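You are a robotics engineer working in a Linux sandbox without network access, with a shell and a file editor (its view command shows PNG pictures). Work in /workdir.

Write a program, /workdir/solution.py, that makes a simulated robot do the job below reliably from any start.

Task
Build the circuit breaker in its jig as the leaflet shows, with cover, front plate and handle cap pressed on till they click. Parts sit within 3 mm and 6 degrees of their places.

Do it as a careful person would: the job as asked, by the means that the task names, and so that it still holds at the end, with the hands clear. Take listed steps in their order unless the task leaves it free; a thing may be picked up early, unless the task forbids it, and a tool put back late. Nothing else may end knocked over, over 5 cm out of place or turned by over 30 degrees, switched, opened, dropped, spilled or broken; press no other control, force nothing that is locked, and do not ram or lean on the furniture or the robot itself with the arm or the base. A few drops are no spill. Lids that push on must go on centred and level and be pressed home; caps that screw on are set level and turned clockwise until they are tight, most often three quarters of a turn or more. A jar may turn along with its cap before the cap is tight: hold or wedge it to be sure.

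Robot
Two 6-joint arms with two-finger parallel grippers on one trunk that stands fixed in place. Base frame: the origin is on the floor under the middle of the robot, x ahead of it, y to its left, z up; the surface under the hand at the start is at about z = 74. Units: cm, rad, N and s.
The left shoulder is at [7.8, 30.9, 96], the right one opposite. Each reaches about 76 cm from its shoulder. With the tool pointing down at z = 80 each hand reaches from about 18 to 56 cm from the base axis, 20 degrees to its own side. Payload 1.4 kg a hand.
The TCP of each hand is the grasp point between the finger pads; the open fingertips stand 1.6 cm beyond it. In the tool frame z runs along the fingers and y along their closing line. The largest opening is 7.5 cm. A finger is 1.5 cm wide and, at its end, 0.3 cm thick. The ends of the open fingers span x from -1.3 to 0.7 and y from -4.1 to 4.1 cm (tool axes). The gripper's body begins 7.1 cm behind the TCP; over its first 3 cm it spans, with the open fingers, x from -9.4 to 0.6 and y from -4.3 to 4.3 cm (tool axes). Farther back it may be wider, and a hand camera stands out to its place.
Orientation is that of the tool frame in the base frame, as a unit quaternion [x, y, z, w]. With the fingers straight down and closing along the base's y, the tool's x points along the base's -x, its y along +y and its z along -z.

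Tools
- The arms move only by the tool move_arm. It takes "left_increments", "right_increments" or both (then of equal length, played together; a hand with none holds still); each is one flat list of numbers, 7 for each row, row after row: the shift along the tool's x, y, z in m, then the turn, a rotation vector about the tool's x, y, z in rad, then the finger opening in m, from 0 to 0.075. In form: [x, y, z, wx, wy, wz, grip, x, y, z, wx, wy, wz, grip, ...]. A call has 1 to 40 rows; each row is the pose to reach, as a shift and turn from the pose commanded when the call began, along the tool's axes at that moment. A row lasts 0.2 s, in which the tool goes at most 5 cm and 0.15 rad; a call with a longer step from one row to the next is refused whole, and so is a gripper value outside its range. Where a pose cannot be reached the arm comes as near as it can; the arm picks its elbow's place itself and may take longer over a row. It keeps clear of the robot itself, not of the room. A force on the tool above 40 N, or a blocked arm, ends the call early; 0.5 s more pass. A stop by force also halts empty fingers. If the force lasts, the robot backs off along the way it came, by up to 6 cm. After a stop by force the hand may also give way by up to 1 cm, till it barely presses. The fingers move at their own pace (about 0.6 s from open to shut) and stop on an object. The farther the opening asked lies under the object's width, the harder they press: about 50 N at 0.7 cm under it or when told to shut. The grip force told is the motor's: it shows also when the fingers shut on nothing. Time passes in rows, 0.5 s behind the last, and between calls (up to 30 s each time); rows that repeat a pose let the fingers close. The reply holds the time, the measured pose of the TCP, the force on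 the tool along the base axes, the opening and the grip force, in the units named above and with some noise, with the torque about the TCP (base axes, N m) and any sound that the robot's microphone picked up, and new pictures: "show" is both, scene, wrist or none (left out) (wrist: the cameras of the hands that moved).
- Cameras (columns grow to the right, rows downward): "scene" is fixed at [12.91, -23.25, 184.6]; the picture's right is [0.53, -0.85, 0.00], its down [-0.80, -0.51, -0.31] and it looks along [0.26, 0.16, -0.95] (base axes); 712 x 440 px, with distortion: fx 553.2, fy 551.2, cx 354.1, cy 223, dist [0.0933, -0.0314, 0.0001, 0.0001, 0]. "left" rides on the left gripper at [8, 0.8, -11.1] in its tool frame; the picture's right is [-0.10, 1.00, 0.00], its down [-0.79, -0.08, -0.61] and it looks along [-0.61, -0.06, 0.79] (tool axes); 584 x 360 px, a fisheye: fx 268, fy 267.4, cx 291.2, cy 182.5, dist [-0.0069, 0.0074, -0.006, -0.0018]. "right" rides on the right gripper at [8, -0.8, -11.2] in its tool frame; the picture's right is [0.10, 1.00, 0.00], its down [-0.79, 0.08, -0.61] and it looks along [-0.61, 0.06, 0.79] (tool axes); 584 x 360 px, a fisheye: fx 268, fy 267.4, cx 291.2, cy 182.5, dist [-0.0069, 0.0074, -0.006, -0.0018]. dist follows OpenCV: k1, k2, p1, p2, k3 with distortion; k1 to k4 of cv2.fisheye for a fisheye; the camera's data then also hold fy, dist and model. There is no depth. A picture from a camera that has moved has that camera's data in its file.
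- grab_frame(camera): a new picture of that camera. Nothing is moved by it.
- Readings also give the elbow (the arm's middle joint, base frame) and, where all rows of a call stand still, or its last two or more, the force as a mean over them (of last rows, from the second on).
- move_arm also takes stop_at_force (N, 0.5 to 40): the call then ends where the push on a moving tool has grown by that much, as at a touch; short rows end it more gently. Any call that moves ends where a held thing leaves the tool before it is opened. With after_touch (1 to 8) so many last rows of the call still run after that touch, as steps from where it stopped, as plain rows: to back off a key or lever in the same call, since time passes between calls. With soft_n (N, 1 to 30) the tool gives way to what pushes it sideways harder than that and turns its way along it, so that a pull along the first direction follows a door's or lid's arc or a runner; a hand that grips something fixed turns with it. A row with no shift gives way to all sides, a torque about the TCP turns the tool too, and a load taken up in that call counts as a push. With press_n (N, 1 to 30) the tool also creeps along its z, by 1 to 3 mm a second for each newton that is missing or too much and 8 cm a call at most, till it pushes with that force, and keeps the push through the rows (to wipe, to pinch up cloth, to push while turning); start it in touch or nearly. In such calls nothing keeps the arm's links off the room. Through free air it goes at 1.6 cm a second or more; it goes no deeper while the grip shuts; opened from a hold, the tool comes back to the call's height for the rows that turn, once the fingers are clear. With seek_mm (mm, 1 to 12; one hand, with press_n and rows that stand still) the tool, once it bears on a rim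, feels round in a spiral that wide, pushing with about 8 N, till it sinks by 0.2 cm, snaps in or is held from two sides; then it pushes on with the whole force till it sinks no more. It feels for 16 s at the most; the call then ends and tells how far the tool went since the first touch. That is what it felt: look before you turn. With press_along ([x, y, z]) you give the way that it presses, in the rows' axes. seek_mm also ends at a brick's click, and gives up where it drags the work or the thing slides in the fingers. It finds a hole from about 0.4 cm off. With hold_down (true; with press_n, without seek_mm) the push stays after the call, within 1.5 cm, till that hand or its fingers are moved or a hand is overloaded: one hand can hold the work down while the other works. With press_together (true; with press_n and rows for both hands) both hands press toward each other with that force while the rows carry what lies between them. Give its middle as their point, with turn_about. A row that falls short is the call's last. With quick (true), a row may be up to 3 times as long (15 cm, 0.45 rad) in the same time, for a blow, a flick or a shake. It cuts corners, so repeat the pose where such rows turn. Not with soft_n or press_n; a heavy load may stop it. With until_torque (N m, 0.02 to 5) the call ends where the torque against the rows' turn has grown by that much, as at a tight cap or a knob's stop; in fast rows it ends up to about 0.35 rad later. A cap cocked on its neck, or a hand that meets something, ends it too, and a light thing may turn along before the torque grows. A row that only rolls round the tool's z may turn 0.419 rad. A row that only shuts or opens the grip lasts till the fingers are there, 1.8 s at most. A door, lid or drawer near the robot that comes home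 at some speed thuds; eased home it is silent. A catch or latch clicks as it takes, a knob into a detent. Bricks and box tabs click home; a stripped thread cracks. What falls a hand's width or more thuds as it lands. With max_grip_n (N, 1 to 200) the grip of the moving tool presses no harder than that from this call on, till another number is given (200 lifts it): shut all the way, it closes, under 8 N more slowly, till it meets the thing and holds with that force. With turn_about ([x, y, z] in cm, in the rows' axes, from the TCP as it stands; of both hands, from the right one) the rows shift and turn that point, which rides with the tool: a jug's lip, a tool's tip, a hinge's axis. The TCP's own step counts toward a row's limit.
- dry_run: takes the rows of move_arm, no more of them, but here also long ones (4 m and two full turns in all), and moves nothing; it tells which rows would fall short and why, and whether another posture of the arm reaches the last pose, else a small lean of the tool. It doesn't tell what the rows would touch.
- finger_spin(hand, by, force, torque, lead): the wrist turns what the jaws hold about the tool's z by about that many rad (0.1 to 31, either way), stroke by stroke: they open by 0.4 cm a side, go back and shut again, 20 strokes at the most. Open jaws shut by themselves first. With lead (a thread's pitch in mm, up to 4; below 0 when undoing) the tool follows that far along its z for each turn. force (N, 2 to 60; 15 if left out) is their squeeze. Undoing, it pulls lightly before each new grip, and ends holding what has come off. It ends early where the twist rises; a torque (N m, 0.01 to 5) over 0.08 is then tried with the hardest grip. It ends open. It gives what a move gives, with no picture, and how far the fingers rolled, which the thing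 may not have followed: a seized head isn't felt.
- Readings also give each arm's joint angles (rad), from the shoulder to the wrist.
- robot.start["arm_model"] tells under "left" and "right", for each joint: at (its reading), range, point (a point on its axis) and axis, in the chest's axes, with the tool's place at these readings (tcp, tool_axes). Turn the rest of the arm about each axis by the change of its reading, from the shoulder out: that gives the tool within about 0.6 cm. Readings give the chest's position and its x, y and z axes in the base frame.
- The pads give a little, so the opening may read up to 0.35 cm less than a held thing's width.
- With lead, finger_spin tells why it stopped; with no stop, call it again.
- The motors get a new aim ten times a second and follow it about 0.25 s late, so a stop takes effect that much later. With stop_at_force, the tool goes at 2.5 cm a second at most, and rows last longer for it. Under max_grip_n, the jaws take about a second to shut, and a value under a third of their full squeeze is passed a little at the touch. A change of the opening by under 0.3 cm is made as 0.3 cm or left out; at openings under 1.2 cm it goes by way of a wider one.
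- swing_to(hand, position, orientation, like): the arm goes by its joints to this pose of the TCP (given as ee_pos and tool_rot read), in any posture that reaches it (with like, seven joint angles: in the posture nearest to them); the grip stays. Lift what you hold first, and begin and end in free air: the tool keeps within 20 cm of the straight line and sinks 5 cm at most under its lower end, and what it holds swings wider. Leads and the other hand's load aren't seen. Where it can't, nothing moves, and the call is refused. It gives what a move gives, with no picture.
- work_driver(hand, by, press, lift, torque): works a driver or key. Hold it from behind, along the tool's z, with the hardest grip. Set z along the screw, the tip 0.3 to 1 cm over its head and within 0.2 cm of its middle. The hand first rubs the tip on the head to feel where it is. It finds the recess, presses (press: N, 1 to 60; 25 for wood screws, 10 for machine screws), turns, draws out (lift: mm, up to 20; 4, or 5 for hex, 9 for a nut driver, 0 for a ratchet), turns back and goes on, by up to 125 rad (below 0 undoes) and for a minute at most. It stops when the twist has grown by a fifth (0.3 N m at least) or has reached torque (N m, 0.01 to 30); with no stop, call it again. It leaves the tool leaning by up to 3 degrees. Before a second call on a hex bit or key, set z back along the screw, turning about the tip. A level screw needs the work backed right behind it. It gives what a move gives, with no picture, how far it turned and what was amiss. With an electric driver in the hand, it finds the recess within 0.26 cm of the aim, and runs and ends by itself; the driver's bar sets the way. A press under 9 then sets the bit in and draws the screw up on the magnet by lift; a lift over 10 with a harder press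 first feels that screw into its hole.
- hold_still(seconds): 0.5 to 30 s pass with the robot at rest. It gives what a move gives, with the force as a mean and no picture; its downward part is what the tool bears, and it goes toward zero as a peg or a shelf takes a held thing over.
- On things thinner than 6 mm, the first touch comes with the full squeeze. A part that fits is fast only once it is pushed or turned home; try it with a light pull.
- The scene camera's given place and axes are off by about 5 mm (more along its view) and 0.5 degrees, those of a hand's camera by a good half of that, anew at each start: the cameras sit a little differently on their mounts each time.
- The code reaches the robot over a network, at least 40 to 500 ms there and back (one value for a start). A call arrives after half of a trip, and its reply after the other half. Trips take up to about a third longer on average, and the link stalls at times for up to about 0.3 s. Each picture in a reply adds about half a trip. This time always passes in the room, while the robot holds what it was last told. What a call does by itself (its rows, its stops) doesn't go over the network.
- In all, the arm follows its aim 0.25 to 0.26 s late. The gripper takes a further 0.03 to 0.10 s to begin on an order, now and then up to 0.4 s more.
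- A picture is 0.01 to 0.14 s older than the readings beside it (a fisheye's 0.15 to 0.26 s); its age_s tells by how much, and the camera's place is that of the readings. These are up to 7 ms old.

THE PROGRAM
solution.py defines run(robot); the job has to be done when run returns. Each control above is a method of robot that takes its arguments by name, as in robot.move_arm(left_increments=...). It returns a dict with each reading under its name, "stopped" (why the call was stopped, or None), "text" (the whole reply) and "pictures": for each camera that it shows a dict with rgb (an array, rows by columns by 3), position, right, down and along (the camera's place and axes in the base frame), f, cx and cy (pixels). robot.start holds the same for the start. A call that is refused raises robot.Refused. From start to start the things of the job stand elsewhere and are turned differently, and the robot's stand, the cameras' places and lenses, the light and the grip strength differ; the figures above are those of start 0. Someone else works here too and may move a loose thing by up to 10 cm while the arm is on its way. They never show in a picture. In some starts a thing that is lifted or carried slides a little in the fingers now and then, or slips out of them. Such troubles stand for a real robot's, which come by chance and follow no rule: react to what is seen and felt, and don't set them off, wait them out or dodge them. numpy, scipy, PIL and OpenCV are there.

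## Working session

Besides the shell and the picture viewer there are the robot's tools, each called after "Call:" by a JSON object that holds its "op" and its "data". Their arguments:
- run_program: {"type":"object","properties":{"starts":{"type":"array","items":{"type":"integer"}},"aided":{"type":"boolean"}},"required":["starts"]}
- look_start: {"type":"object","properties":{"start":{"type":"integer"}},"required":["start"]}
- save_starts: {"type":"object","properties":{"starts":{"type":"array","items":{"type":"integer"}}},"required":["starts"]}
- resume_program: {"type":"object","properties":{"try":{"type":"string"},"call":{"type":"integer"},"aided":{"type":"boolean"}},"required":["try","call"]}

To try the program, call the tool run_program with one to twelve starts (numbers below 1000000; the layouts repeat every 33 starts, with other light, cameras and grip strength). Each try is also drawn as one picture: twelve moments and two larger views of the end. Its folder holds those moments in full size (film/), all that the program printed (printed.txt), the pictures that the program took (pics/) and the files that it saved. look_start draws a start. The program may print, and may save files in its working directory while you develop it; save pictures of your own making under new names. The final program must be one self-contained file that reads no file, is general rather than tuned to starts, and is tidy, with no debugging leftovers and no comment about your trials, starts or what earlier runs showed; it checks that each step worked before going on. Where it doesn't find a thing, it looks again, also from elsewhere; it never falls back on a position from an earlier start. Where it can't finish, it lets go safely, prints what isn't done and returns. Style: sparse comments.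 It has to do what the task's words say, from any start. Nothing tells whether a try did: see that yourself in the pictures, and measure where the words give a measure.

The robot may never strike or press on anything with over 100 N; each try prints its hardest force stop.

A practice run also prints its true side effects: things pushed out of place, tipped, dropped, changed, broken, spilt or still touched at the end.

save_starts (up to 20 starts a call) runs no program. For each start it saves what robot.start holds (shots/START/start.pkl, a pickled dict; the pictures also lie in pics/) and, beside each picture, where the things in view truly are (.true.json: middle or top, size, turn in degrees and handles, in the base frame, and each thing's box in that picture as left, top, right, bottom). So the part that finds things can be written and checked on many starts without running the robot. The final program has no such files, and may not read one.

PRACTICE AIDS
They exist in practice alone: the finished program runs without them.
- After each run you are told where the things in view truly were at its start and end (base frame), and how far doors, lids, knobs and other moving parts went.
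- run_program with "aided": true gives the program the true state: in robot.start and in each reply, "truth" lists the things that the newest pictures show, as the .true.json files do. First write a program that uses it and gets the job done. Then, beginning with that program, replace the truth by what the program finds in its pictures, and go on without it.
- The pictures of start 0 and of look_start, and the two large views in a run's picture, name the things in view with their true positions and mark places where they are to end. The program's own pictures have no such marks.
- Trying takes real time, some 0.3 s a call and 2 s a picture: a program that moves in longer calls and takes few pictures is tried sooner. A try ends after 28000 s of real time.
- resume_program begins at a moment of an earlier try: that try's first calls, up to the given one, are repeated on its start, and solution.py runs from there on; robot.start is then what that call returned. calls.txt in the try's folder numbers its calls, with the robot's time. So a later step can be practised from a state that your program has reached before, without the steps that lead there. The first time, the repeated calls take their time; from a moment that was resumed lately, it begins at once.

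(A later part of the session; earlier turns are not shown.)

```bash
cd /workdir && cat src/g_relief.py src/h_world.py src/e_chain.py
```

```text
# ---------------------------------------------------------------- free room

def lattice(x0, x1, y0, y1, z0, z1, step):
    ticks = [np.linspace(a, b, int((b - a) / step + 0.9) + 1) for a, b in ((x0, x1), (y0, y1), (z0, z1))]
    points = np.array(list(itertools.product(*ticks)))
    return points[((points == (x0, y0, z0)) | (points == (x1, y1, z1))).any(1)]


FINGER_POINTS = np.array([(x, y, z) for z in np.r_[1.63:0:-0.2, -0.1:-1.5:-0.3, -2:-6.2:-0.7] for near, far, inner, outer in [finger_at(z)]
                          for x in np.linspace(far - 0.2, near, int((near - far) / 0.3) + 2) for y in (inner, outer)])
HAND_POINTS = np.vstack([lattice(-9.4, 0.8, -4.6, 4.6, -10, -7, 1.6), lattice(6.3, 9.7, -2.4, 2.4, -13.5, -10, 1.6),
                         lattice(0.8, 6.3, -1, 1, -12, -10.5, 1.6), lattice(-8.5, 0, -4.5, 4.5, -26, -12, 2.5)])
BEAM = box('black', 0, 16.3, -43, 43, 0, 87)[1]


def finger_points(opening):
    half = FINGER_POINTS + np.multiply.outer(opening, EY / 2)[..., None, :]
    return np.concatenate([half, half * (1, -1, 1)], -2)


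class Relief:
    """The height of whatever stands over each spot of the table, each thing widened by its margin."""

    CELL, CORNER, SIZE = 0.1, np.array([0.0, -90.0]), (1100, 1800)

    def __init__(self, things):
        self.fine = np.full(self.SIZE, TABLE, np.float32)
        solids = [(BEAM, 0)] + [(apply(place, v), margin) for shape, place, margin in things for v in shape.solids]
        for v, margin in sorted(solids, key=lambda s: s[0][:, 2].max()):
            hull = cv2.convexHull(((v[:, :2] - self.CORNER)[:, ::-1] * 16 / self.CELL).astype(np.int32))
            cv2.fillConvexPoly(self.fine, hull, float(v[:, 2].max()), shift=4)
            if margin >= self.CELL:
                cv2.polylines(self.fine, [hull], True, float(v[:, 2].max()), int(2 * margin / self.CELL), shift=4)
        self.wide = cv2.dilate(self.fine, np.ones((21, 21), np.uint8))

    def over(self, points, heights):
        cells = np.rint((points[..., :2] - self.CORNER) / self.CELL).astype(int)
        row, column = np.clip(cells[..., 0], 0, self.SIZE[0] - 1), np.clip(cells[..., 1], 0, self.SIZE[1] - 1)
        return (points[..., 2] - heights[row, column]).min(-1)

    def gap(self, tools, opening):
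        """How far the hand could sink from each of these poses."""
        return np.minimum(self.over(apply(tools, finger_points(opening)), self.fine),
                          self.over(apply(tools, HAND_POINTS), self.wide) - 0.6)

    def air(self, arm, tools):
        """The same, with a wide berth and with what the hand holds."""
        points = [HAND_POINTS, finger_points(max(arm.opening, arm.grip))[::5]]
        if arm.held:
            points.append(apply(arm.held.place, arm.held.kind.shape.marks[::4]))
        return self.over(apply(tools, np.vstack(points)), self.wide)

    def headroom(self, arm, tool):
        """How far over a pose a stroke has to begin."""
        return max(0.5 - self.air(arm, np.array([tool, arm.true(arm.aim(tool) - RUN_UP * (1, 0, 0, 0, 1, 1))])).min(), 1.5)


def route(arm, goal, relief):
    """A path of joint readings to a pose: up, across and down; drawn in on the way where need be."""
    start, chain = arm.tool, arm.chain
    for least, drawn_in, rise in itertools.product((-0.1, -9), (False, True), (0, 1.5, 3, 5, 7, 10, 13, 17)):
        level = max(start[2, 3], goal[2, 3]) + rise
        for low in (True, False):
            tops = [shifted(t, EZ * (rise if low else level - t[2, 3])) for t in (start, goal)]
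            stops = [arm.aim(t) for t in tops]
            if drawn_in:
                stops[1:1] = [chain.inverse(shifted(turn(EZ, np.degrees(q[0])) @ shifted(DOWN, (28, 0, 0)),
                                                    (*chain.base[:2], 100))) for q in stops]
            across = np.vstack([np.linspace(a, b, int(np.abs(a - b).max() * 40) + 2) for a, b in zip(stops, stops[1:])])
            if chain.room(across).min() > least and relief.air(arm, arm.true(chain.within(across))).min() > 1.5:
                return chain.within(np.vstack([arm.line(start, tops[0]), across, arm.line(tops[1], goal)]))
    raise Trouble('no free way for the %s hand' % arm.side)


# ---------------------------------------------------------------- what stands where

ERRORS = np.r_[[0.05] * 6, [0.02] * 4, [1] * 3, [0.01] * 3, [0.04] * 3, [0.003] * 3]
STANDING = (0.3, 0.3, 0.12, 0.006, 0.006, 0.08)


@functools.lru_cache(40)
def hand(opening, paint='finger'):
    return Shape(finger_solids(opening, paint) + PALM)


class Thing:
    """A thing on the table, or one whose place is given in a host (the jig or the rack); sure: of its way round."""

    def __init__(self, kind, local, host=None, sure=False):
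        self.kind, self.local, self.host, self.sure = kind, local, host, sure or kind.twins is None

    @property
    def place(self):
        return self.host.place @ self.local if self.host else self.local

    @property
    def middle(self):
        return apply(self.place, self.kind.shape.centre)


class Sighting:
    """A thing's place as one picture gives it, with the weight that this has for the calibration."""

    def __init__(self, view, thing, fit):
        self.arm, self.q, self.thing, self.back = view.arm, view.q, thing, inv(fit.place) @ view.place
        blur = np.linalg.inv(fit.info + np.diag([1, 1, 1, 25, 25, 25]))
        self.pull = blur @ fit.pull
        tool = adjoint(inv(fit.place) @ view.tool) * np.r_[[0.05] * 3, [0.002] * 3]
        size = thing.kind.shape.radius
        depth = np.r_[self.back[:3, 3] * 0.03 / size, 0, 0, 0]
        own = np.diag(np.r_[[0.02] * 3, [0.03 / size] * 3] ** 2)
        self.white = np.linalg.cholesky(np.linalg.inv(blur + tool @ tool.T + np.outer(depth, depth) + own)).T


def nudged(places, step):
    moved = shifted(places, (step[0], step[1], 0))
    moved[..., :3, :3] = rot(EZ * step[2]) @ places[..., :3, :3]
    return moved


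class World:
    """The things on the table and the errors of the arms, both worked out from the hands' pictures."""

    def __init__(self, robot):
        self.arms = [Arm(robot, 'left'), Arm(robot, 'right')]
        self.things, self.sightings = [], []

    def all(self, kind):
        return [t for t in self.things if t.kind is kind]

    @property
    def jig(self):
        return self.all(JIG)[0]

    def nearest_arms(self, point):
        return sorted(self.arms, key=lambda arm: norm(point - arm.chain.base))

    def loose(self):
        return [t for t in self.things if t.kind in ORDER and not t.host]

    def scene(self, view, skip=()):
        shapes = [(t.kind.shape, t.place) for t in self.things if t not in skip]
        shapes += [(t.kind.shape, view.tool @ t.place) for t in [view.held] if t and t not in skip]
        return shapes + [(hand(round(view.opening, 1)), view.tool)]

    def relief(self, skip=()):
        return Relief([(STAND if t.kind is LEAFLET else t.kind.shape, t.place, 0.1 if t.kind is JIG or t.host else 0.3)
                       for t in self.things if t not in skip])

    def fit(self, view, thing, spread=STANDING, reaches=(4, 3, 2, 2), guess=None):
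        shapes = [(thing.kind.shape, thing.place)] + self.scene(view, [thing])
        return Fit(view, shapes, 0, spread, reaches, guess=guess)

    def solve(self, rounds=2):
        things = list({id(s.thing): s.thing for s in self.sightings}.values())
        size = 44 + 3 * len(things)
        stiff = np.r_[1 / ERRORS ** 2, 1 / ERRORS ** 2, np.full(size - 44, 0.01)]
        for _ in range(rounds):
            a, b = np.diag(stiff), -stiff * np.r_[self.arms[0].errors, self.arms[1].errors, np.zeros(size - 44)]
            for first, arm in zip((0, 22), self.arms):
                mine = [s for s in self.sightings if s.arm is arm]
                if not mine:
                    continue
                q, back, pull, white, places = map(np.array, zip(*[(s.q, s.back, s.pull, s.white, s.thing.place) for s in mine]))
                loads, columns = arm.chain.loads(q), 44 + 3 * np.array([things.index(s.thing) for s in mine])

                def misses(errors, at):
                    eyes = arm.true(q, errors, loads) @ twist(errors[16:]) @ arm.mount
                    return np.einsum('nij,nj->ni', white, untwist(back @ inv(eyes) @ at) - pull)

                miss, slope = misses(arm.errors, places), np.zeros((len(mine), 6, size))
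                for i, step in enumerate(np.eye(22) * 1e-5):
                    slope[:, :, first + i] = (misses(arm.errors + step, places) - miss) * 1e5
                for i, step in enumerate(np.eye(3) * 1e-5):
                    slope[np.arange(len(mine)), :, columns + i] = (misses(arm.errors, nudged(places, step)) - miss) * 1e5
                weight = (1 + (miss ** 2).sum(1) / 12) ** -0.5
                slope, miss = (slope * weight[:, None, None]).reshape(-1, size), (miss * weight[:, None]).ravel()
                a, b = a + slope.T @ slope, b - slope.T @ miss
            step = np.linalg.solve(a, b)
            for first, arm in zip((0, 22), self.arms):
                arm.errors = arm.errors + step[first:first + 22]
            for thing, move in zip(things, step[44:].reshape(-1, 3)):
                thing.local = nudged(thing.local, move)

    # ------------------------------------------------------------ moving about

    def travel(self, arm, goal, grip=None, speed=4.0):
        for other in self.arms:
            if other is not arm:
                self.park(other)
        self.drive(arm, goal, grip, speed)

    def drive(self, arm, goal, grip=None, speed=4.0):
        for _ in range(3):
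            arm.follow(route(arm, goal, self.relief()), speed, grip)
            if norm(arm.tool[:3, 3] - goal[:3, 3]) < 2:
                return
        raise Trouble('the %s hand does not get where it should' % arm.side, goal[:3, 3])

    def park(self, arm):
        outward = 60 * np.sign(arm.chain.base[1])
        if abs(np.degrees(arm.q[0]) - outward) > 10:
            self.drive(arm, shifted(turn(EZ, outward) @ shifted(DOWN, (30, 0, 0)), (*arm.chain.base[:2], 98)))

    def viewpoint(self, arm, target, far, roll=0, lean=0, bearing=0):
        """A pose from which the hand's camera has a clear sight of the target."""
        relief, (x, y, _) = self.relief(), target - arm.chain.base
        for back, more in itertools.product((0, 5, 10), (0, 10, -10, 20, -20, 30, 40)):
            t = turn(EZ, np.degrees(np.arctan2(y, x)) + bearing) @ turn(EY, -lean - more) @ DOWN @ turn(EZ, roll)
            t = shifted(t, target - apply(t, arm.mount[:3, 3] + (far + back) * np.array([-0.31, 0, 0.95])))
            if arm.room(t) > 0.1 and relief.air(arm, t) > 2.5:
                return t

    def look(self, arm, target, far, roll=0, lean=0, bearing=0):
        goal = self.viewpoint(arm, np.array(target, float), far, roll, lean, bearing)
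        if goal is None:
            return []
        self.travel(arm, goal)
        return [arm.picture()]


# ---------------------------------------------------------------- arm kinematics

class Chain:
    """Closed-form kinematics of one arm; the methods take stacks of poses or of joint angles."""

    def __init__(self, start, side):
        model = start['arm_model'][side]
        joints = [0, 1, 3, 4, 5, 6]
        point = np.array(model['point'])[joints] + start['chest position']
        axis = np.array(model['axis'])[joints]
        tool = pose(np.array(model['tcp']) + start['chest position'],
                    Rotation.from_matrix(np.array(model['tool_axes']).T).as_matrix())
        wrist = point[5] + axis[5] * ((point[4] - point[5]) @ axis[5])
        self.base = np.r_[point[0, :2], point[1, 2]]
        self.shoulder = norm(point[1] - self.base)
        self.links = np.linalg.norm(np.diff(np.vstack([point[1:4], wrist]), axis=0), axis=1)
        self.wrist = apply(inv(tool), wrist)
        q = self.inverse(tool)
        sense = np.sign((self.axes(q) * axis).sum(1))[:, None]
        self.limits = q[:, None] + np.sort(sense * (np.array(model['range']) - np.array(model['at'])[:, None])[joints])

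    def inverse(self, t):
        x, z = t[..., :3, 0], t[..., :3, 2]
        w = t[..., :3, 3] + t[..., :3, :3] @ self.wrist - self.base
        swing = np.arctan2(w[..., 1], w[..., 0])
        out = np.stack([np.cos(swing), np.sin(swing), 0 * swing], -1)
        side = np.cross(EZ, out)
        dip = np.arctan2(-z[..., 2], (z * out).sum(-1))
        hinge = -np.sin(dip)[..., None] * out - np.cos(dip)[..., None] * EZ
        a, b, c = self.links
        r = np.hypot(w[..., 0], w[..., 1]) - self.shoulder - c * np.cos(dip)
        h = w[..., 2] + c * np.sin(dip)
        fold = (r * r + h * h - a * a - b * b) / (2 * a * b)
        elbow = np.arccos(np.clip(fold, -1, 1))
        lift = -np.arctan2(h, r) - np.arctan2(b * np.sin(elbow), a + b * np.cos(elbow))
        return np.stack([swing, lift, elbow, dip - lift - elbow, -np.arcsin(np.clip((z * side).sum(-1), -1, 1)),
                         np.arctan2((np.cross(hinge, x) * z).sum(-1), (hinge * x).sum(-1))], -1)

    def room(self, q):
        """The least angle left to a joint's end or to the stretched arm; below 0 out of reach."""
        return np.minimum(np.minimum(q - self.limits[:, 0], self.limits[:, 1] - q).min(-1), q[..., 2] - 0.3)

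    def within(self, q):
        return np.maximum(np.clip(q, self.limits[:, 0] + 0.01, self.limits[:, 1] - 0.01), (-9, -9, 0.12, -9, -9, -9))

    def joints(self, q):
        """Places of the shoulder, the elbow and the two wrist joints."""
        out = np.stack([np.cos(q[..., 0]), np.sin(q[..., 0]), 0 * q[..., 0]], -1)[..., None, :]
        dip = np.cumsum(q[..., 1:4], -1)[..., None]
        steps = self.links[:, None] * (np.cos(dip) * out - np.sin(dip) * EZ)
        return self.base + np.cumsum(np.concatenate([self.shoulder * out, steps], -2), -2)

    def axes(self, q):
        c, s, dip = np.cos(q[..., 0]), np.sin(q[..., 0]), q[..., 1:4].sum(-1)
        side = np.stack([-s, c, 0 * s], -1)
        link = np.stack([c * np.cos(dip), s * np.cos(dip), -np.sin(dip)], -1)
        z = link * np.cos(q[..., 4:5]) - side * np.sin(q[..., 4:5])
        return np.stack([0 * side + EZ, side, side, side, np.cross(side, link), z], -2)

    def forward(self, q):
        axes = self.axes(q)
        hinge, z = axes[..., 4, :], axes[..., 5, :]
        x = hinge * np.cos(q[..., 5:]) + np.cross(z, hinge) * np.sin(q[..., 5:])
        t = np.zeros(q.shape[:-1] + (4, 4))
        t[..., :3, :3] = np.stack([x, np.cross(z, x), z], -1)
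        t[..., :3, 3], t[..., 3, 3] = self.joints(q)[..., 3, :] - t[..., :3, :3] @ self.wrist, 1
        return t

    def loads(self, q):
        """How much the arm's own weight bears on each joint."""
        places, axes, hand = self.joints(q), self.axes(q), apply(self.forward(q), (-4, 0, -12))

        def lever(joint, point):
            return np.cross(axes[..., joint, :], point - places[..., joint - 1, :])[..., 2] / 40

        elbow, wrist = places[..., 1, :], places[..., 2, :]
        return np.stack([0 * q[..., 0], (lever(1, hand) + 0.8 * lever(1, wrist) + lever(1, elbow)) / 2,
                         lever(2, hand) + 0.5 * lever(2, wrist), lever(3, hand), lever(4, hand), 0 * q[..., 0]], -1)
```

```bash
cd /workdir && cat src/d_view.py src/i_find.py
```

```text
# ---------------------------------------------------------------- pictures

class View:
    """A picture with the place of its camera (columns: right, down, along)."""

    def __init__(self, picture):
        self.focal = np.array([picture['f'], picture['fy']], float)
        self.middle = np.array([picture['cx'], picture['cy']], float)
        self.dist, self.fisheye = np.array(picture['dist'], float), picture['model'] == 'fisheye'
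        axes = np.array([picture['right'], picture['down'], picture['along']], float).T
        self.told = pose(picture['position'], Rotation.from_matrix(axes).as_matrix())
        self.place = self.told
        rgb = picture['rgb'].astype(np.float32)
        r, g, b = rgb[::3, ::3].reshape(-1, 3).T
        mat = (g > 1.2 * r) & (g > 1.05 * b) & (g > 50)
        gain = TONES[0, 0] / np.percentile(np.c_[r, g, b][mat], 60, axis=0) if mat.sum() > 200 else 1
        self.rgb = cv2.GaussianBlur((rgb * gain).astype(np.float32), (0, 0), 0.6)

    def bend(self, r):
        k = self.dist
        if self.fisheye:
            return r * (1 + r ** 2 * (k[0] + r ** 2 * (k[1] + r ** 2 * (k[2] + r ** 2 * k[3]))))
        r = np.tan(np.minimum(r, 0.95))
        return r * (1 + r ** 2 * (k[0] + r ** 2 * (k[1] + r ** 2 * k[4])))

    def lens(self, p):
        side = np.maximum(np.hypot(p[:, 0], p[:, 1]), 1e-9)
        angle = np.minimum(np.arctan2(side, p[:, 2]), 1.45)
        return p[:, :2] * (self.bend(angle) / side)[:, None] * self.focal + self.middle

    def pixels(self, points):
        return self.lens(apply(inv(self.place), np.reshape(points, (-1, 3))))

    def rays(self, uv):
        d = (np.reshape(uv, (-1, 2)) - self.middle) / self.focal
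        r = np.maximum(np.hypot(d[:, 0], d[:, 1]), 1e-9)
        angles = np.linspace(0, 1.45 if self.fisheye else 0.95, 600)
        a = np.interp(r, self.bend(angles), angles)
        return np.c_[d * (np.sin(a) / r)[:, None], np.cos(a)] @ self.place[:3, :3].T

    def inside(self, uv, margin=4):
        h, w = self.rgb.shape[:2]
        ok = (uv > margin).all(-1) & (uv[..., 0] < w - 1 - margin) & (uv[..., 1] < h - 1 - margin)
        return ok & (np.linalg.norm(uv - self.middle, axis=-1) < 282 - margin) if self.fisheye else ok

    def sample(self, uv, image=None):
        uv = uv.astype(np.float32)
        image = self.rgb if image is None else image
        return cv2.remap(image, uv[..., 0], uv[..., 1], cv2.INTER_LINEAR, borderMode=cv2.BORDER_REPLICATE)


class Outline:
    """The edges of one of the things that a view should show, and the change of colour across them."""

    def __init__(self, view, things, k):
        shape, t = things[k]
        self.view, eye = view, view.place[:3, 3]
        facing = np.r_[shape.planes[:, :3] @ apply(inv(t), eye) + shape.planes[:, 3] > 0, True]
        i = np.flatnonzero(facing[shape.sides].any(1))
        points = apply(t, shape.marks[i])
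        uv = view.pixels(points)
        along = (view.pixels(points + shape.tangents[i] @ t[:3, :3].T * 0.01) - uv) * 100
        length = np.linalg.norm(along, axis=1)
        far = np.linalg.norm(points - eye, axis=1)
        scale = view.focal[0] / far
        ok = view.inside(uv) & (length > 0.3 * scale)
        i, uv, far, length, along = i[ok], uv[ok], far[ok], length[ok], along[ok]
        across = along[:, ::-1] * (1, -1) / length[:, None]
        ok = cast(things, eye, view.rays(uv))[0] > far - 0.06
        i, uv, far, length, across = i[ok], uv[ok], far[ok], length[ok], across[ok]
        met = [cast(things, eye, view.rays(uv + across * s)) for s in (-1.3, 1.3, -3.5, 3.5)]
        change = tone(*met[1][1:3]) - tone(*met[0][1:3])
        contrast = np.linalg.norm(change, axis=1)
        shiny = (np.isin(met[0][1], METALS) | np.isin(met[1][1], METALS)) & (far < 16)  # metal mirrors the hand
        ok = (contrast > 30) & ((met[0][3] == k) | (met[1][3] == k))
        for depth, paint, _, _ in met:
            ok &= (paint != FINGER) | (depth > far)
        self.index, self.across, self.shiny = i[ok], across[ok], shiny[ok]
        self.marks, self.contrast = shape.marks[self.index], contrast[ok]
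        self.change = change[ok] / contrast[ok, None]
        self.weight = np.minimum(length[ok] / 12, 1)

    def measure(self, t, reach):
        """Offsets of the seen edges in pixels, their weights, and how they vary with a twist of the thing."""
        view, n = self.view, self.across
        if not len(n):
            return np.zeros(0), np.zeros(0), np.zeros((0, 6))
        local = inv(view.place) @ t
        p = apply(local, self.marks)
        uv = view.lens(p)
        s = np.arange(-reach - 1.5, reach + 1.6, 0.5)
        line = uv[:, None] + n[:, None] * s[:, None]
        along = n[:, None, ::-1] * (1.2, -1.2)
        profile = (view.sample(line) + view.sample(line + along) + view.sample(line - along)) / 3
        slope = profile[:, 4:] - profile[:, :-4]
        match, strength = (slope * self.change[:, None]).sum(2), np.linalg.norm(slope, axis=2) + 1e-6
        match = np.maximum(match * np.clip(match / strength, 0, 1) ** 2, 0.7 * strength * self.shiny[:, None])
        mid, s = match[:, 1:-1], s[3:-3]
        peak = (mid >= match[:, :-2]) & (mid > match[:, 2:])
        fit = np.minimum(mid / self.contrast[:, None], 0.55) * np.exp(-0.5 * (s / reach) ** 2) * peak
        j, each = fit.argmax(1), np.arange(len(n))
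        a, b, c = match[each, j], match[each, j + 1], match[each, j + 2]
        offset = s[j] + 0.25 * (a - c) / np.minimum(a - 2 * b + c, -1e-6)
        found = (fit[each, j] > 0.08) & (b > 9)
        weight = found * self.weight * np.clip(b / 35, 0, 1) ** 2
        grad = np.stack([((view.lens(p + local[:3, k] * 0.01) - uv) * n).sum(1) * 100 for k in range(3)], 1)
        return np.where(found, offset, 0), weight, np.c_[grad, np.cross(self.marks, grad)]


class Fit:
    """Where the edges put things[k]; spread says how far it may be from where it is given, in the axes of frame."""

    def __init__(self, view, things, k, spread, reaches, frame=None, guess=None):
        things, (shape, prior) = list(things), things[k]
        frame = pose(prior[:3, 3]) if frame is None else frame
        stiff = adjoint(inv(frame) @ prior) / np.array(spread)[:, None]
        stiff, t = stiff.T @ stiff, prior if guess is None else guess
        for n, reach in enumerate(reaches):
            if n % 2 == 0:
                things[k] = shape, t
                outline = Outline(view, things, k)
            offset, weight, slope = outline.measure(t, reach)
            step, away = np.zeros(6), untwist(inv(prior) @ t)
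            for tolerance in (0.6, 0.6, 0.3, 0.3, 0.3, 0.3):
                w = weight / (1 + ((offset - slope @ step) / (reach * tolerance)) ** 2) ** 2 / (reach * 0.3) ** 2
                info = slope.T @ (w[:, None] * slope)
                step = np.linalg.solve(info + stiff, slope.T @ (w * offset) - stiff @ away)
            t = t @ twist(step)
        offset = offset - slope @ step
        self.place, self.info, self.pull = t, info, slope.T @ (w * offset)
        self.seen, self.focus = outline.weight.sum(), (w @ outline.marks + 1e-6 * shape.centre) / (w.sum() + 1e-6)
        self.score = ((np.abs(offset) < 1) * (weight > 0)) @ outline.weight / max(self.seen, 8)


def hues(rgb):
    r, g, b = np.moveaxis(np.maximum(rgb, 0) + 12, -1, 0)
    return np.stack([(r - g) / (r + g + b) * 0.7, (2 * b - r - g) / (r + g + b) * 0.4, np.log(r + g + b)], -1)


HUES = hues(TONES)


def misfit(seen, paint, side):
    hue = HUES[paint, side]
    strength = norm(hue[:2])
    u, v = hue[:2] / max(strength, 1e-6) if strength else (1, 0)
    white = np.array([(u, v, 0), (-v, u, 0), (0, 0, 1)]).T / (0.022 + 0.2 * strength, 0.022 + 0.06 * strength, 0.3)
    return np.log1p(np.minimum((((seen - hue) @ white) ** 2).sum(-1), 30) / 2)


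def search(view, shape, poses, reach, hidden=(), cells=22):
    """Slides the shape's likeness over the picture. Gives (share explained, pose) for each pose, best first."""
    eye, centre = view.place[:3, 3], apply(poses[0], shape.centre)
    far = norm(centre - eye)
    ahead = (centre - eye) / far
    right = np.cross(ahead, view.place[:3, 1])
    right /= norm(right)
    axes = np.array([right, np.cross(ahead, right), ahead])
    cell = max(shape.radius / cells, far / view.focal[0])
    half, slack = int(shape.radius / cell) + 4, int(reach / cell) + 1
    u, v = np.meshgrid(*[np.arange(-half - slack, half + slack + 1) * cell] * 2)
    rays = np.stack([u, v, np.full_like(u, far)], -1) @ axes
    rays /= np.linalg.norm(rays, axis=2, keepdims=True)
    uv = view.pixels(eye + rays).reshape(*u.shape, 2)
    seen = hues(view.sample(uv))
    valid = view.inside(uv) & (cast(hidden, eye, rays.reshape(-1, 3))[0] > far).reshape(u.shape)
    as_mat = np.minimum(misfit(seen, 0, 0), misfit(seen, 0, 1))
    other = np.minimum(as_mat, 1.6)
    gains, found, size, padded = {}, [], 2 * half + 1, [fft.next_fast_len(len(u), True)] * 2
    middle = rays[slack:-slack, slack:-slack].reshape(-1, 3)
    for t in poses:
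        _, paint, normal, which = cast([(shape, t)], eye, middle)
        code = np.where(which == 0, paint * 2 + (normal[:, 2] < 0.5), -2).reshape(size, size)
        body = (code >= 0).astype(np.uint8)
        code[cv2.dilate(body, np.ones((5, 5), np.uint8)) > body] = -1
        codes = np.unique(code[code > -2])
        for c in set(codes) - set(gains):
            gain = other - misfit(seen, c // 2, c % 2) if c >= 0 else 0.4 - other / 2
            gains[c] = fft.rfft2((gain * valid).astype(np.float32), padded)
        masks = fft.rfft2((code == codes[:, None, None]).astype(np.float32), padded).conj()
        total = fft.irfft2(sum(gains[c] * mask for c, mask in zip(codes, masks)), padded)[:2 * slack + 1, :2 * slack + 1]
        row, col = np.unravel_index(total.argmax(), total.shape)
        ray = rays[row + half, col + half]
        swing = pose(eye) @ pose(r=rot(np.cross(ahead, ray))) @ pose(-eye)
        found.append((total[row, col] / max(body.sum(), 1), swing @ t))
    return sorted(found, key=lambda f: -f[0])



# ---------------------------------------------------------------- finding things

SURVEY = {'right': [(30, -48), (54, -46), (58, -20), (31, -18)], 'left': [(31, 10), (58, 10), (54, 36), (30, 36)]}


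def grounded(view, shape, t, rest=np.eye(4)):
    """The place on the table, on the same line of sight."""
    eye, middle = view.place[:3, 3], apply(t, shape.centre)
    level = turn(EZ, heading(t @ inv(rest))) @ rest
    height = TABLE + apply(rest, shape.centre)[2]
    return shifted(level, eye + (middle - eye) * (height - eye[2]) / (middle[2] - eye[2]) - apply(level, shape.centre))


def find_mount(arm, views):
    """Corrects the camera's place on the hand from the outline of the fingers."""
    shifts = []
    for view in views:
        view.place = arm.told_mount
        fit = Fit(view, [(hand(round(view.opening, 1), 'black'), np.eye(4))], 0, np.r_[[0.3] * 3, [0.006] * 3],
                  (10, 8, 6, 4, 3, 2), pose(view.place[:3, 3]))
        shifts.append(untwist(fit.place))
    arm.mount = inv(twist(np.median(shifts, 0))) @ arm.told_mount


def sight_jig(world, view, near, reach):
    view.arm.locate(view)
    hidden = world.scene(view, world.things)
    near = grounded(view, JIG.shape, search(view, JIG.shape, [near], reach, hidden)[0][1])
    near = search(view, JIG.shape, [shifted(near, EZ * z) @ turn(EZ, a) for a in (-8, 0, 8) for z in (-2, 0, 2)], 2, hidden)[0][1]
    fit = Fit(view, [(JIG.shape, near)] + hidden, 0, (2, 2, 2, 0.08, 0.08, 0.08), (8, 6, 4, 3, 2, 2))
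    if fit.score > 0.6 and fit.seen > 300:
        if not world.all(JIG):
            world.things.append(Thing(JIG, grounded(view, JIG.shape, fit.place)))
        world.sightings.append(Sighting(view, world.jig, fit))
        world.solve(6)
        return True


def find_jig(world, views):
    found = []
    for view in views:
        view.arm.locate(view)
        for x, y in itertools.product((38, 54), (-28, -12, 4)):
            score, t = search(view, JIG.shape, [pose((x, y, TABLE))], 10, world.scene(view))[0]
            found.append((score, view, grounded(view, JIG.shape, t)))
    return any(sight_jig(world, view, t, 3) for _, view, t in sorted(found, key=lambda f: -f[0])[:4])


def survey(world):
    """Pictures of the whole table, and of the jig from several sides to learn the errors of the arms."""
    views = []
    for arm in world.arms[::-1]:
        mine = [v for x, y in SURVEY[arm.side] for v in world.look(arm, (x, y, TABLE), 31)]
        find_mount(arm, mine)
        if not world.all(JIG) and not find_jig(world, mine):
            mine += [v for y in (-30, -10, 10) for v in world.look(arm, (46, y, TABLE), 36, 30)]
            if not find_jig(world, mine):
                raise Trouble('the jig is not to be seen')
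        jig = world.jig
        for far, roll, lean in ((28, 0, 0), (24, 80, 0), (22, 0, 20), (24, -80, 0)):
            for view in world.look(arm, jig.middle, far, roll, lean):
                sight_jig(world, view, jig.place, 7)
                mine.append(view)
        views += mine
    return views


CELL = 0.25
GROUND = np.stack(np.meshgrid(np.arange(16, 90, CELL), np.arange(-76, 60, CELL), [TABLE], indexing='ij'), -1)[:, :, 0]


def clutter(world, views, height):
    """For each spot of the table, the share of the views in which something unknown shows there in place of the mat."""
    mat, other, points = np.zeros(GROUND.shape[:2]), np.zeros(GROUND.shape[:2]), GROUND + (0, 0, height)
    for view in views:
        view.arm.locate(view)
        eye, (h, w) = view.place[:3, 3], view.rgb.shape[:2]
        coarse = np.stack(np.meshgrid(np.arange(0, w, 3), np.arange(0, h, 3)), -1)
        known = (cast(world.scene(view), eye, view.rays(coarse))[3] >= 0).reshape(coarse.shape[:2])
        known = cv2.dilate(known.astype(np.uint8), np.ones((3, 3), np.uint8))
        uv, far = view.pixels(points).reshape(*mat.shape, 2), np.linalg.norm(points - eye, axis=2)
        weight = (view.inside(uv) & (far < 52) & (view.sample(uv / 3, known) == 0)) * (30 / far) ** 4
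        r, g, b = np.moveaxis(view.sample(uv) + 6, -1, 0)
        green = (g > 1.28 * r) & (g > 1.08 * b) & (g < 1.6 * b) & (g > 45)
        mat, other = mat + weight * green, other + weight * ~green
    return (other / (mat + other + 0.02)).astype(np.float32), (mat / (mat + other + 0.02)).astype(np.float32)


def find_leaflet(world, views):
    other, mat = clutter(world, views, 0.3)
    u, v = np.meshgrid(np.arange(-52, 53) * CELL, np.arange(-100, 101) * CELL, indexing='ij')
    found = []
    for angle in np.radians(np.arange(-24, 25, 1.0)):
        x, y = u * np.cos(angle) + v * np.sin(angle), np.abs(v * np.cos(angle) - u * np.sin(angle))
        mask = (np.abs(x) < 2) * (y < 21) * np.sign(x) + (x > 0) * (x < 2) * (np.abs(y - 21.3) < 2) * np.sign(21.3 - y) * 3
        match = cv2.matchTemplate(other - mat, mask.astype(np.float32), cv2.TM_CCORR) / np.abs(mask).sum()
        i, j = np.unravel_index(match.argmax(), match.shape)
        found.append((match[i, j], pose(GROUND[i + 52, j + 100], rot(EZ * angle))))
    score, place = max(found, key=lambda f: f[0])
    if score > 0.45:
        world.things.append(Thing(LEAFLET, place))


def blobs(world, views):
    """Spots on the mat where something stands that is not known yet."""
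    other, mat = clutter(world, views, 0.5)
    table = np.zeros(mat.shape, np.uint8)
    plain = cv2.erode((mat > 0.7).astype(np.uint8), np.ones((5, 5), np.uint8))
    if plain.any():
        cv2.fillConvexPoly(table, cv2.convexHull(cv2.findNonZero(plain)), 1)
    inland = cv2.distanceTransform(table, cv2.DIST_L2, 3) * CELL
    other = np.maximum(other * (inland > 1), 0.8 * clutter(world, views, 4)[0] * (inland > 4))
    for leaflet in world.all(LEAFLET):
        x, y, _ = np.moveaxis(apply(inv(leaflet.place), GROUND), -1, 0)
        other *= (x < -0.7) | (np.abs(y) > 23)
    smooth, wide, spots = cv2.GaussianBlur(other, (0, 0), 3), cv2.GaussianBlur(other, (0, 0), 8), []
    smooth += wide
    while len(spots) < 60 and smooth.max() > 0.45:
        i, j = np.unravel_index(smooth.argmax(), smooth.shape)
        spots.append(GROUND[i, j])
        cv2.circle(smooth, (int(j), int(i)), int(12 + 30 * max(wide[i, j] - 0.6, 0)), 0, -1)
    return spots


def clearest(world, views, point, radius, skip=()):
    probes = point + np.array([(0, 0, 0), (1, 0, 0), (-1, 0, 0), (0, 1, 0), (0, -1, 0)]) * radius * 0.7
    ranks = []
    for view in views:
        eye = view.place[:3, 3]
        far = np.linalg.norm(probes - eye, axis=1)
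        clear = view.inside(view.pixels(probes)) & (far < 56)
        if clear.any():
            clear &= cast(world.scene(view, skip), eye, (probes - eye) / far[:, None])[0] > far - 0.5
        ranks.append(clear.mean() ** 2 * 20 / far[0] * (clear.mean() > 0.5))
    return [views[i] for i in np.argsort(ranks)[::-1] if ranks[i] > 0]


def shows(view, paint, point, radius):
    steps = np.linspace(-radius, radius, 41) * view.focal[0] / norm(point - view.place[:3, 3])
    seen = hues(view.sample(view.pixels(point) + np.stack(np.meshgrid(steps, steps), -1)))
    return (np.minimum(misfit(seen, paint, 0), misfit(seen, paint, 1)) < 0.8).mean() * 4 * radius ** 2 > 0.5


def judge(world, thing, views, reach=0.7, skip=()):
    """How well the views agree with a thing, by colours and by edges, and each view's fit."""
    shape, scores, fits = thing.kind.shape, [], []
    for view in views:
        hidden = world.scene(view, [thing, *skip])
        likeness, guess = search(view, shape, [thing.place], reach, hidden)[0]
        fit = Fit(view, [(shape, thing.place)] + hidden, 0, (0.6, 0.6, 0.15, 0.008, 0.008, 0.15), (4, 3, 2, 2), guess=guess)
        scores.append(likeness + fit.score)
        fits.append(fit)
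    return np.mean(scores), fits


def recognise(world, views, kind, spot, reach, rests, skip=()):
    """The best reading of what stands at a spot as a thing of this kind: (score, thing, sightings)."""
    shape, best, tried = kind.shape, (0, None, []), []
    views = clearest(world, views, spot + EZ * 1.5, shape.radius, skip)[:3]
    if not any(shows(view, kind.marker, spot + EZ * 1.5, shape.radius + reach / 2) for view in views):
        return best
    for view, rest in itertools.product(views[:2], rests):
        poses = [turn(EZ, a) @ rest for a in range(0, 360, 15)]
        poses = [shifted(t, spot - apply(t, shape.centre) * (1, 1, 0)) for t in poses]
        found = search(view, shape, poses, reach, world.scene(view, skip))
        for likeness, t in found[:6]:
            t = grounded(view, shape, t, rest)
            if likeness > max(found[0][0] - 0.2, best[0] - 1.25, 0.1) and not any(alike(kind, t, u, 1.2, 0.4) for u in tried):
                tried.append(t)
                thing = Thing(kind, t)
                thing.local = grounded(view, shape, judge(world, thing, [view], 0.3, skip)[1][0].place, rest)
                score, fits = judge(world, thing, views, 1.0, skip)
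                if score > best[0]:
                    best = score, thing, [Sighting(v, thing, f) for v, f in zip(views, fits) if f.score > 0.5]
        if not tried and rest is rests[-1]:
            break
    return best


def alike(kind, a, b, length, angle):
    steps = untwist(inv(a) @ b @ np.array(kind.turns))
    return ((np.linalg.norm(steps[:, :3], axis=1) < length) & (np.linalg.norm(steps[:, 3:], axis=1) < angle)).any()


def observe(world, view, things, farthest=36):
    """Adds what the view tells about these things to the calibration."""
    view.arm.locate(view)
    for thing in things:
        if norm(thing.middle - view.place[:3, 3]) < farthest and view.inside(view.pixels(thing.middle))[0]:
            fit = world.fit(view, thing)
            if fit.score > 0.6 and fit.seen > 12:
                world.sightings.append(Sighting(view, thing, fit))


def overlap(a, b):
    def foot(t):
        return cv2.convexHull(apply(t.place, t.kind.shape.points)[:, :2].astype(np.float32))

    return cv2.intersectConvexConvex(foot(a), foot(b))[0] > 0.25 * min(cv2.contourArea(foot(t)) for t in (a, b))


def missing(world):
    held = [arm.held.kind for arm in world.arms if arm.held]
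    return [k for k in [RACK] + ORDER if len(world.all(k)) + held.count(k) < k.count]


def detect(world, views, fallen=False):
    """Finds the things that are still missing in these views."""
    for least in (1.2, 1.0, 0.85):
        kinds = [k for k in missing(world) if k is not BARRIER or fallen]
        if not kinds:
            return
        found = []
        for spot, kind in itertools.product(blobs(world, views), kinds):
            rests = kind.rests if fallen or kind is CAP else kind.rests[:1]
            found.append(recognise(world, views, FULL_RACK if kind is RACK else kind, spot, 1.5 + kind.shape.radius * 0.4, rests))
        for score, thing, sightings in sorted(found, key=lambda f: -f[0]):
            if thing and thing.kind is FULL_RACK:
                thing.kind = RACK
            if score > least and thing.kind in missing(world) and not any(
                    overlap(thing, t) for t in world.things if t.kind is not LEAFLET):
                world.things.append(thing)
                world.sightings += sightings
                if thing.kind is RACK:
                    slots = turn(EZ, 180 * (abs(heading(thing.place)) > 90))
                    world.things += [Thing(BARRIER, slots @ seat, thing) for seat in RACK.seats]
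        world.solve(3)


def take_stock(world):
    views = survey(world)
    find_leaflet(world, views)
    detect(world, views)
    for _ in range(2):
        world.sightings = [s for s in world.sightings if s.thing.kind is JIG]
        for view in views:
            observe(world, view, [t for t in world.things if t.kind not in (JIG, LEAFLET) and not t.host])
        world.solve(3)
    return views
```

```bash
cd /workdir && cat devlog.py dev.py ed.py build.sh t6.py && ls runs/015_start26 && ls
```

```text
import pickle, time, traceback, sys, os
np.set_printoptions(precision=2,suppress=True,linewidth=170)
LINES=[];WORLDS=[]
_init=World.__init__
def _new(w,r): _init(w,r);WORLDS.append(w)
World.__init__=_new
def say(*a):
    LINES.append('%d '%(len(TAP.log) if 'TAP' in globals() else 0)+' '.join(map(str,a)))
    if a[0] in('TROUBLE','   DOES NOT SIT') and not globals().get('LOUD'): print(LINES[-1])
    if globals().get('LOUD'): print(LINES[-1])
def describe(w,p):
    g=p.grasp;a=p.thing.place@g;b=(w.all(JIG)[0].place@p.goal if p.drop is not None else p.goal)@g
    return '%s %s %s%s%.0f/%.0f%s=%.1f'%(p.thing.kind.name[:4],p.thing.middle[:2].round(),p.arm.side[0].upper(),'xy'[int(abs(g[1,1])>.5)],tilt(a@DOWN),tilt(b@DOWN),'>%s'%p.goal[:2,3].round() if p.drop is None else 'd%.1f'%p.drop if p.drop>0 else '',p.cost)
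class Tap:
    def __init__(s, robot): s.r=robot;s.start=robot.start;s.Refused=robot.Refused;s.log=[];s.extra={};s.marks={};s.states={}
    def __getattr__(s, name):
        def call(**kw):
            if WORLDS: s.states[len(s.log)]=pickle.dumps(freeze(WORLDS[-1],True))
            r=getattr(s.r,name)(**kw);s.log.append((name,kw,dict(r)));return r
        return call
    def dump(s):
        pickle.dump(dict(start=dict(s.start),log=s.log,extra=s.extra,marks=s.marks,states=s.states),open('log.pkl','wb'));open('say.txt','w').write('\n'.join(LINES)+'\n')
def freeze(w,light=False):
    things=list({id(t):t for t in w.things+[s.thing for s in w.sightings]+[t.host for t in w.things if t.host]}.values())
    ix=lambda t:[id(x) for x in things].index(id(t))
    return dict(things=[(t.kind.name,t.local.copy(),ix(t.host) if t.host else None,t in w.things,{k:v for k,v in vars(t).items() if k not in('kind','local','host')}) for t in things],
        arms=[{k:(v if k!='held' or not v else (v.kind.name,{k:x for k,x in vars(v).items() if k!='kind'})) for k,v in vars(a).items() if k not in('robot','chain')} for a in w.arms],
        sightings=[(w.arms.index(s.arm),ix(s.thing),{k:v for k,v in vars(s).items() if k not in('arm','thing')}) for s in w.sightings if not light],
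        more={k:v for k,v in vars(w).items() if k not in('arms','things','sightings')})
def thaw(w,d):
    K={k.name:k for k in globals().values() if isinstance(k,Kind) and k is not FULL_RACK}
    T=[Thing(K[n],l) for n,l,*_ in d['things']]
    for t,(_,_,h,_,m) in zip(T,d['things']): t.host=None if h is None else T[h];vars(t).update(m)
    w.things=[t for t,x in zip(T,d['things']) if x[3]];w.sightings=[]
    for a,v in zip(w.arms,d['arms']):
        vars(a).update(v)
        if 'command' not in v: a.command=a.chain.forward(a.q+a.lag)
        if a.held: n,m=a.held;a.held=Held.__new__(Held);vars(a.held).update(m);a.held.kind=K[n]
    for a,t,v in d['sightings']:
        s=Sighting.__new__(Sighting);vars(s).update(v);s.arm,s.thing=w.arms[a],T[t];w.sightings.append(s)
    vars(w).update(d['more']);return w
def mark(w,tag):
    say('MARK',*tag)
    if 'TAP' in globals(): TAP.marks[len(TAP.log)]=(tag,pickle.loads(pickle.dumps(freeze(w))))
if 'run' in globals():
  _run=run
  def run(robot):
    global TAP
    TAP=Tap(robot);t0=time.time();c0=time.process_time()
    if robot.start.get('time_s',9)>1:
        f,n=open('/workdir/resume.txt').read().split();n=int(n)
        d=pickle.load(open('/workdir/runs/%s/log.pkl'%f,'rb'));print('resumed',f,n)
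        TAP.start=d['start'];TAP.log=d['log'][:n];TAP.marks={k:v for k,v in d['marks'].items() if k<=n};TAP.states={k:v for k,v in d.get('states',{}).items() if k<=n}
        globals()['take_stock']=lambda w:thaw(w,d['marks'][n][1])
    try: _run(TAP)
    except Exception: traceback.print_exc(limit=-3,file=sys.stdout)
    print('calls',len(TAP.log),'pictures',sum(n=='grab_frame' for n,_,_ in TAP.log),'real',round(time.time()-t0),'cpu',round(time.process_time()-c0))
    TAP.dump()
import pickle,sys,os,glob,json,time
for f in sorted(glob.glob('/workdir/src/*.py')): exec(compile(open(f).read(),f,'exec'))
exec(compile(open('/workdir/devlog.py').read(),'devlog.py','exec'));LOUD=True
np.set_printoptions(precision=2,suppress=True,linewidth=170)
def load(run): return pickle.load(open(glob.glob(f'/workdir/runs/{run:03d}_*/log.pkl')[0],'rb'))
def pic(l): return list(l['pictures'].values())[0]
def start(i): return pickle.load(open(f'/workdir/shots/{i}/start.pkl','rb'))
def save(name,im): cv2.imwrite(f'/workdir/v/{name}.png',np.clip(im,0,255).astype(np.uint8)[...,::-1])
def grid(ims,n):
    ims=list(ims)
    while len(ims)%n: ims.append(np.zeros_like(ims[0]))
    return np.vstack([np.hstack(ims[k:k+n]) for k in range(0,len(ims),n)])
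def overlay(view,things,ks=None,c=None,w=160,size=460,gamma=.75,text='',reach=2):
    ks=range(len(things)) if ks is None else ks
    if c is None: c=view.pixels(apply(things[ks[0]][1],things[ks[0]][0].centre))[0]
    s=size/w;o=np.array(c)-w/2
    M=np.array([[s,0,-o[0]*s],[0,s,-o[1]*s]])
    im=cv2.warpAffine(view.rgb,M,(size,size),flags=cv2.INTER_CUBIC)
    im=np.ascontiguousarray((np.clip(im/255,0,1)**gamma*255).astype(np.uint8))
    for k in ks:
        if not len(things[k][0].marks): continue
        ol=Outline(view,things,k);off,wt,_=ol.measure(things[k][1],reach)
        uv=(view.pixels(apply(things[k][1],ol.marks))-o)*s
        for u,f,ww in zip(uv,off,wt):
            cv2.circle(im,(int(u[0]*16),int(u[1]*16)),16,(255,0,255) if ww==0 or abs(f)>1 else (0,255,255),-1,cv2.LINE_AA,4)
    cv2.putText(im,str(text),(3,14),0,.5,(255,255,0),1)
    return im
def plot(series,w=320,h=240,title='',line=True):
    im=np.full((h,w,3),255,np.uint8);X=np.concatenate([np.asarray(s[0],float) for s in series]);Y=np.concatenate([np.asarray(s[1],float) for s in series])
    x0,x1,y0,y1=X.min(),X.max()+1e-9,Y.min(),Y.max()+1e-9
    f=lambda x,y:(int(35+(x-x0)/(x1-x0)*(w-45)),int(h-20-(y-y0)/(y1-y0)*(h-40)))
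    if y0<0<y1: cv2.line(im,f(x0,0),f(x1,0),(190,190,190))
    if x0<0<x1: cv2.line(im,f(0,y0),f(0,y1),(190,190,190))
    for (x,y),c in zip(series,[(0,0,220),(220,0,0),(0,150,0),(200,120,0),(150,0,150),(0,0,0)]*5):
        p=[f(a,b) for a,b in zip(x,y)]
        for a,b in zip(p,p[1:]):
            if line: cv2.line(im,a,b,tuple((k+400)//3 for k in c),1,cv2.LINE_AA)
        for a in p: cv2.circle(im,a,2,c,-1)
    for t,p in ((f'{y1:.3g}',(0,22)),(f'{y0:.3g}',(0,h-20)),(f'{x0:.3g}',(30,h-4)),(f'{x1:.3g}',(w-40,h-4)),(title,(60,12))): cv2.putText(im,t,p,0,.4,(0,0,0))
    return im
def runlog(run,s=None): return pickle.load(open(glob.glob(f'/workdir/runs/{run:03d}_start{s if s is not None else "*"}/log.pkl')[0],'rb'))
class Replay:
    class Refused(Exception): pass
    def __init__(s,d): s.start=d['start'];s.log=d['log'];s.n=0
    def __getattr__(s,name):
        def call(**kw):
            if s.n>=len(s.log): raise SystemExit('log ends')
            n,k,r=s.log[s.n];s.n+=1
            assert n==name,(s.n,n,name)
            return r
        return call
def truth(s):
    T={}
    for c in ('scene','left','right'):
        j=json.load(open(f'/workdir/shots/{s%33}/pics/000_{c}.true.json'));j=j if isinstance(j,list) else j.get('things',j)
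        for t in j: T[(t['name'],tuple(t['centre']))]=t
    return list(T.values())
def surveyed(f,fn=None):
    d=pickle.load(open(f+'/log.pkl','rb'));G=[r for n,k,r in d['log'] if n=='grab_frame']
    class R:
        start=d['start']
        def grab_frame(s,camera): return G.pop(0)
    w=World(R());w.look=lambda arm,*a:[arm.picture()] if G and arm.side in G[0]['pictures'] else []
    return w,(fn or survey)(w)
class Resume(Replay):
    def __init__(s,d,n): Replay.__init__(s,d);s.n=n
def at(run,s,n):
    """world as of the last mark at or before call n, with a replaying robot"""
    d=runlog(run,s);m=max(k for k in d['marks'] if k<=n);r=Resume(d,m);w=thaw(World(r),d['marks'][m][1]);return w,r,d['marks'][m][0]

@functools.lru_cache(4)
def cached(run,s): return runlog(run,s)
def state(run,s,n):
    """world after call n was worked on, and the last picture up to then"""
    d=cached(run,s);w=thaw(World(Resume(d,0)),pickle.loads(d['states'][min(n,max(d['states']))]))
    m=max(i for i in range(n) if d['log'][i][0]=='grab_frame');v=thaw(World(Resume(d,m)),pickle.loads(d['states'][m]))
    side=d['log'][m][1]['camera'];view=[a for a in v.arms if a.side==side][0].picture()
    arm=[a for a in w.arms if a.side==side][0];view.arm=arm;view.held=arm.held if view.held else None
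    return w,view
def drawn(w,view,things,c=None,width=200,size=460,text=''):
    sh=w.scene(view,things);mine=[(t.kind.shape,view.tool@shifted(t.local,-t.bias) if isinstance(t,Held) else t.place) for t in things]
    return overlay(view,mine+sh,range(len(things)),c,width,size,text=text)
def commands(run,s):
    """per move: (n, side, joint commands of the rows, q before, q after, force)"""
    d=cached(run,s);st=d['start'];out=[];C={h:Chain(st,h) for h in('left','right')}
    rd=lambda r,h:pose(r[h+'_ee_pos'],Rotation.from_quat(r[h+'_tool_rot']).as_matrix())
    T={h:rd(st,h) for h in C};Q={h:C[h].inverse(T[h]) for h in C}
    for n,(name,kw,r) in enumerate(d['log']):
        if name!='move_arm': continue
        h='left' if 'left_increments' in kw else 'right';R=np.reshape(kw[h+'_increments'],(-1,7))
        P=np.array([T[h]]+[T[h]@pose(x[:3]*100,rot(x[3:6])) for x in R]);q=C[h].inverse(rd(r,h))
        out.append((n+1,h,C[h].inverse(P),Q[h],q,np.array(r[h+'_wrist_force'])));Q[h]=q
        T[h]=rd(r,h) if r['stopped'] or 'out of reach' in r['text'] else P[-1]
    return out
import re
def pecks(run,s):
    """(n, kind, seat, off(6), z commanded, force, last of its round)"""
    out=[];L=open('/workdir/runs/%03d_start%d/say.txt'%(run,s)).read().split('\n');K={k.name:k for k in ORDER}
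    for i,l in enumerate(L):
        m=re.match(r'\d+ ([a-z ]+) \[([^\]]*)\] \w+ \[',l)
        if m and m[1] in K: kind=K[m[1]];p=np.array(m[2].split(),float);seat=min(kind.seats,key=lambda t:norm(t[:3,3]-p))
        if ' peck ' in l:
            v=[np.array(x.split(),float) for x in re.findall(r'\[([^\]]*)\]',l)]
            out.append((int(l.split()[0]),kind,seat,np.r_[v[1],np.radians(v[2])],float(re.search(r'\] (-?[\d.]+) \[',l)[1]),v[3],' peck ' not in L[i+1]))
    return out
def world_at(run,s,n):
    d=cached(run,s);return thaw(World(Resume(d,0)),pickle.loads(d['states'][min(n,max(d['states']))]))
def sub(f,a,b,n=1):
    f='/workdir/'+(f if '.' in f else __import__('glob').glob('/workdir/src/%s_*.py'%f)[0][9:])
    s=open(f).read();assert a in s,(f,a);open(f,'w').write(s.replace(a,b) if n==0 else s.replace(a,b,n))
def between(f,a,b,new):
    f='/workdir/'+(f if '.' in f else __import__('glob').glob('/workdir/src/%s_*.py'%f)[0][9:])
    s=open(f).read();i=s.index(a);j=s.index(b,i+1) if b else len(s);open(f,'w').write(s[:i]+new+s[j:])
#!/bin/bash
cd /workdir; cat src/*.py "$@" > solution.py
from dev import *
KINDS={k.name:k for k in ORDER+[JIG,RACK,LEAFLET]}
class R0:
    def __init__(s,n): s.start=start(n)
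def stocked(n):
    w=World(R0(n));d=pickle.load(open(f'stock/{n}.pkl','rb'))
    w.things=[Thing(KINDS[k],p) for k,p in d['things']]
    for t in w.all(BARRIER): t.host=w.all(RACK)[0];t.local=inv(t.host.place)@t.local
    for a,(e,m) in zip(w.arms,d['arms']): a.errors,a.mount=e,m
    return w
def show(w,p):
    if not np.isfinite(p.cost): return 'NONE@%s/%d'%(p.thing.middle[:2].round(),heading(p.thing.place))
    g=p.grasp;a=p.thing.place@g;b=(w.all(JIG)[0].place@p.goal if p.drop is not None else p.goal)@g
    return '%s%s%.0f/%.0f%s=%.1f'%(p.arm.side[0].upper(),'xy'[int(abs(g[1,1])>.5)],tilt(a@DOWN),tilt(b@DOWN),'>'+'~'*int(p.span>p.width)+p.thing.kind.name[:2] if p.drop is None else 'd%.1f'%p.drop if p.drop>0 else '',p.cost)
def settled(k,t):
    r=k.rests[rest_of(k,t)];return shifted(turn(EZ,heading(t@inv(r)))@r,(t[0,3],t[1,3],74))
def dry(w,kinds=ORDER):
    jig=w.all(JIG)[0];out=[]
    for kind in kinds:
        o=[]
        for seat in kind.seats:
            for _ in range(5):
                loose=[t for t in w.all(kind) if t.host is not jig]
                if not loose: break
                try: p=plan_move(w,loose,seat)
                except Trouble as e: o.append(str(e));p=Plan(np.inf,loose[0])
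                o.append(show(w,p));w.things.remove(p.thing)
                if p.drop is None and np.isfinite(p.cost): w.things.append(Thing(p.thing.kind,settled(p.thing.kind,p.goal)))
                else: w.things.append(Thing(kind,seat,jig));break
        out.append(kind.name[:4]+' '+' '.join(o))
    return out
def one(n):
    w=stocked(n);t0=time.time();o=dry(w);print(n,w.all(JIG)[0].middle[:2].round(),round(time.time()-t0),'s',' | '.join(o));sys.stdout.flush()
if __name__=='__main__':
    from multiprocessing import Pool
    Pool(2).map(one,[int(a) for a in sys.argv[1:]] or [int(f[6:-4]) for f in sorted(glob.glob('stock/*.pkl'))],1)
calls.txt
film
film.png
log.pkl
pics
printed.txt
say.txt
say0.txt
solution.py
an1.py
ba.py
build.sh
cal37.pkl
crops.py
dev.py
devlog.py
ed.py
fake.py
fit2.py
fit3.py
fit4.py
fit5.py
fit6.py
fit7.py
fit_finger.pkl
fitfinger.py
fitpart.py
fk2.py
fkfit.py
fuse1.py
fuse2.py
geo.py
jigm.py
old
partm.py
pics
py
redo.py
runs
shots
sight.pkl
slam0.py
solution.py
src
start0
stats1.py
stock
t1.py
t10.py
t11.py
t12.py
t13.py
t14.py
t15.py
t16.py
t17.py
t18.py
t2.py
t3.py
t4.py
t5.py
t6.py
t7.py
t8.py
t9.py
tones.py
v
x1.py
x2.py
x3.py
x4.py
x5.py
xlib.py
```

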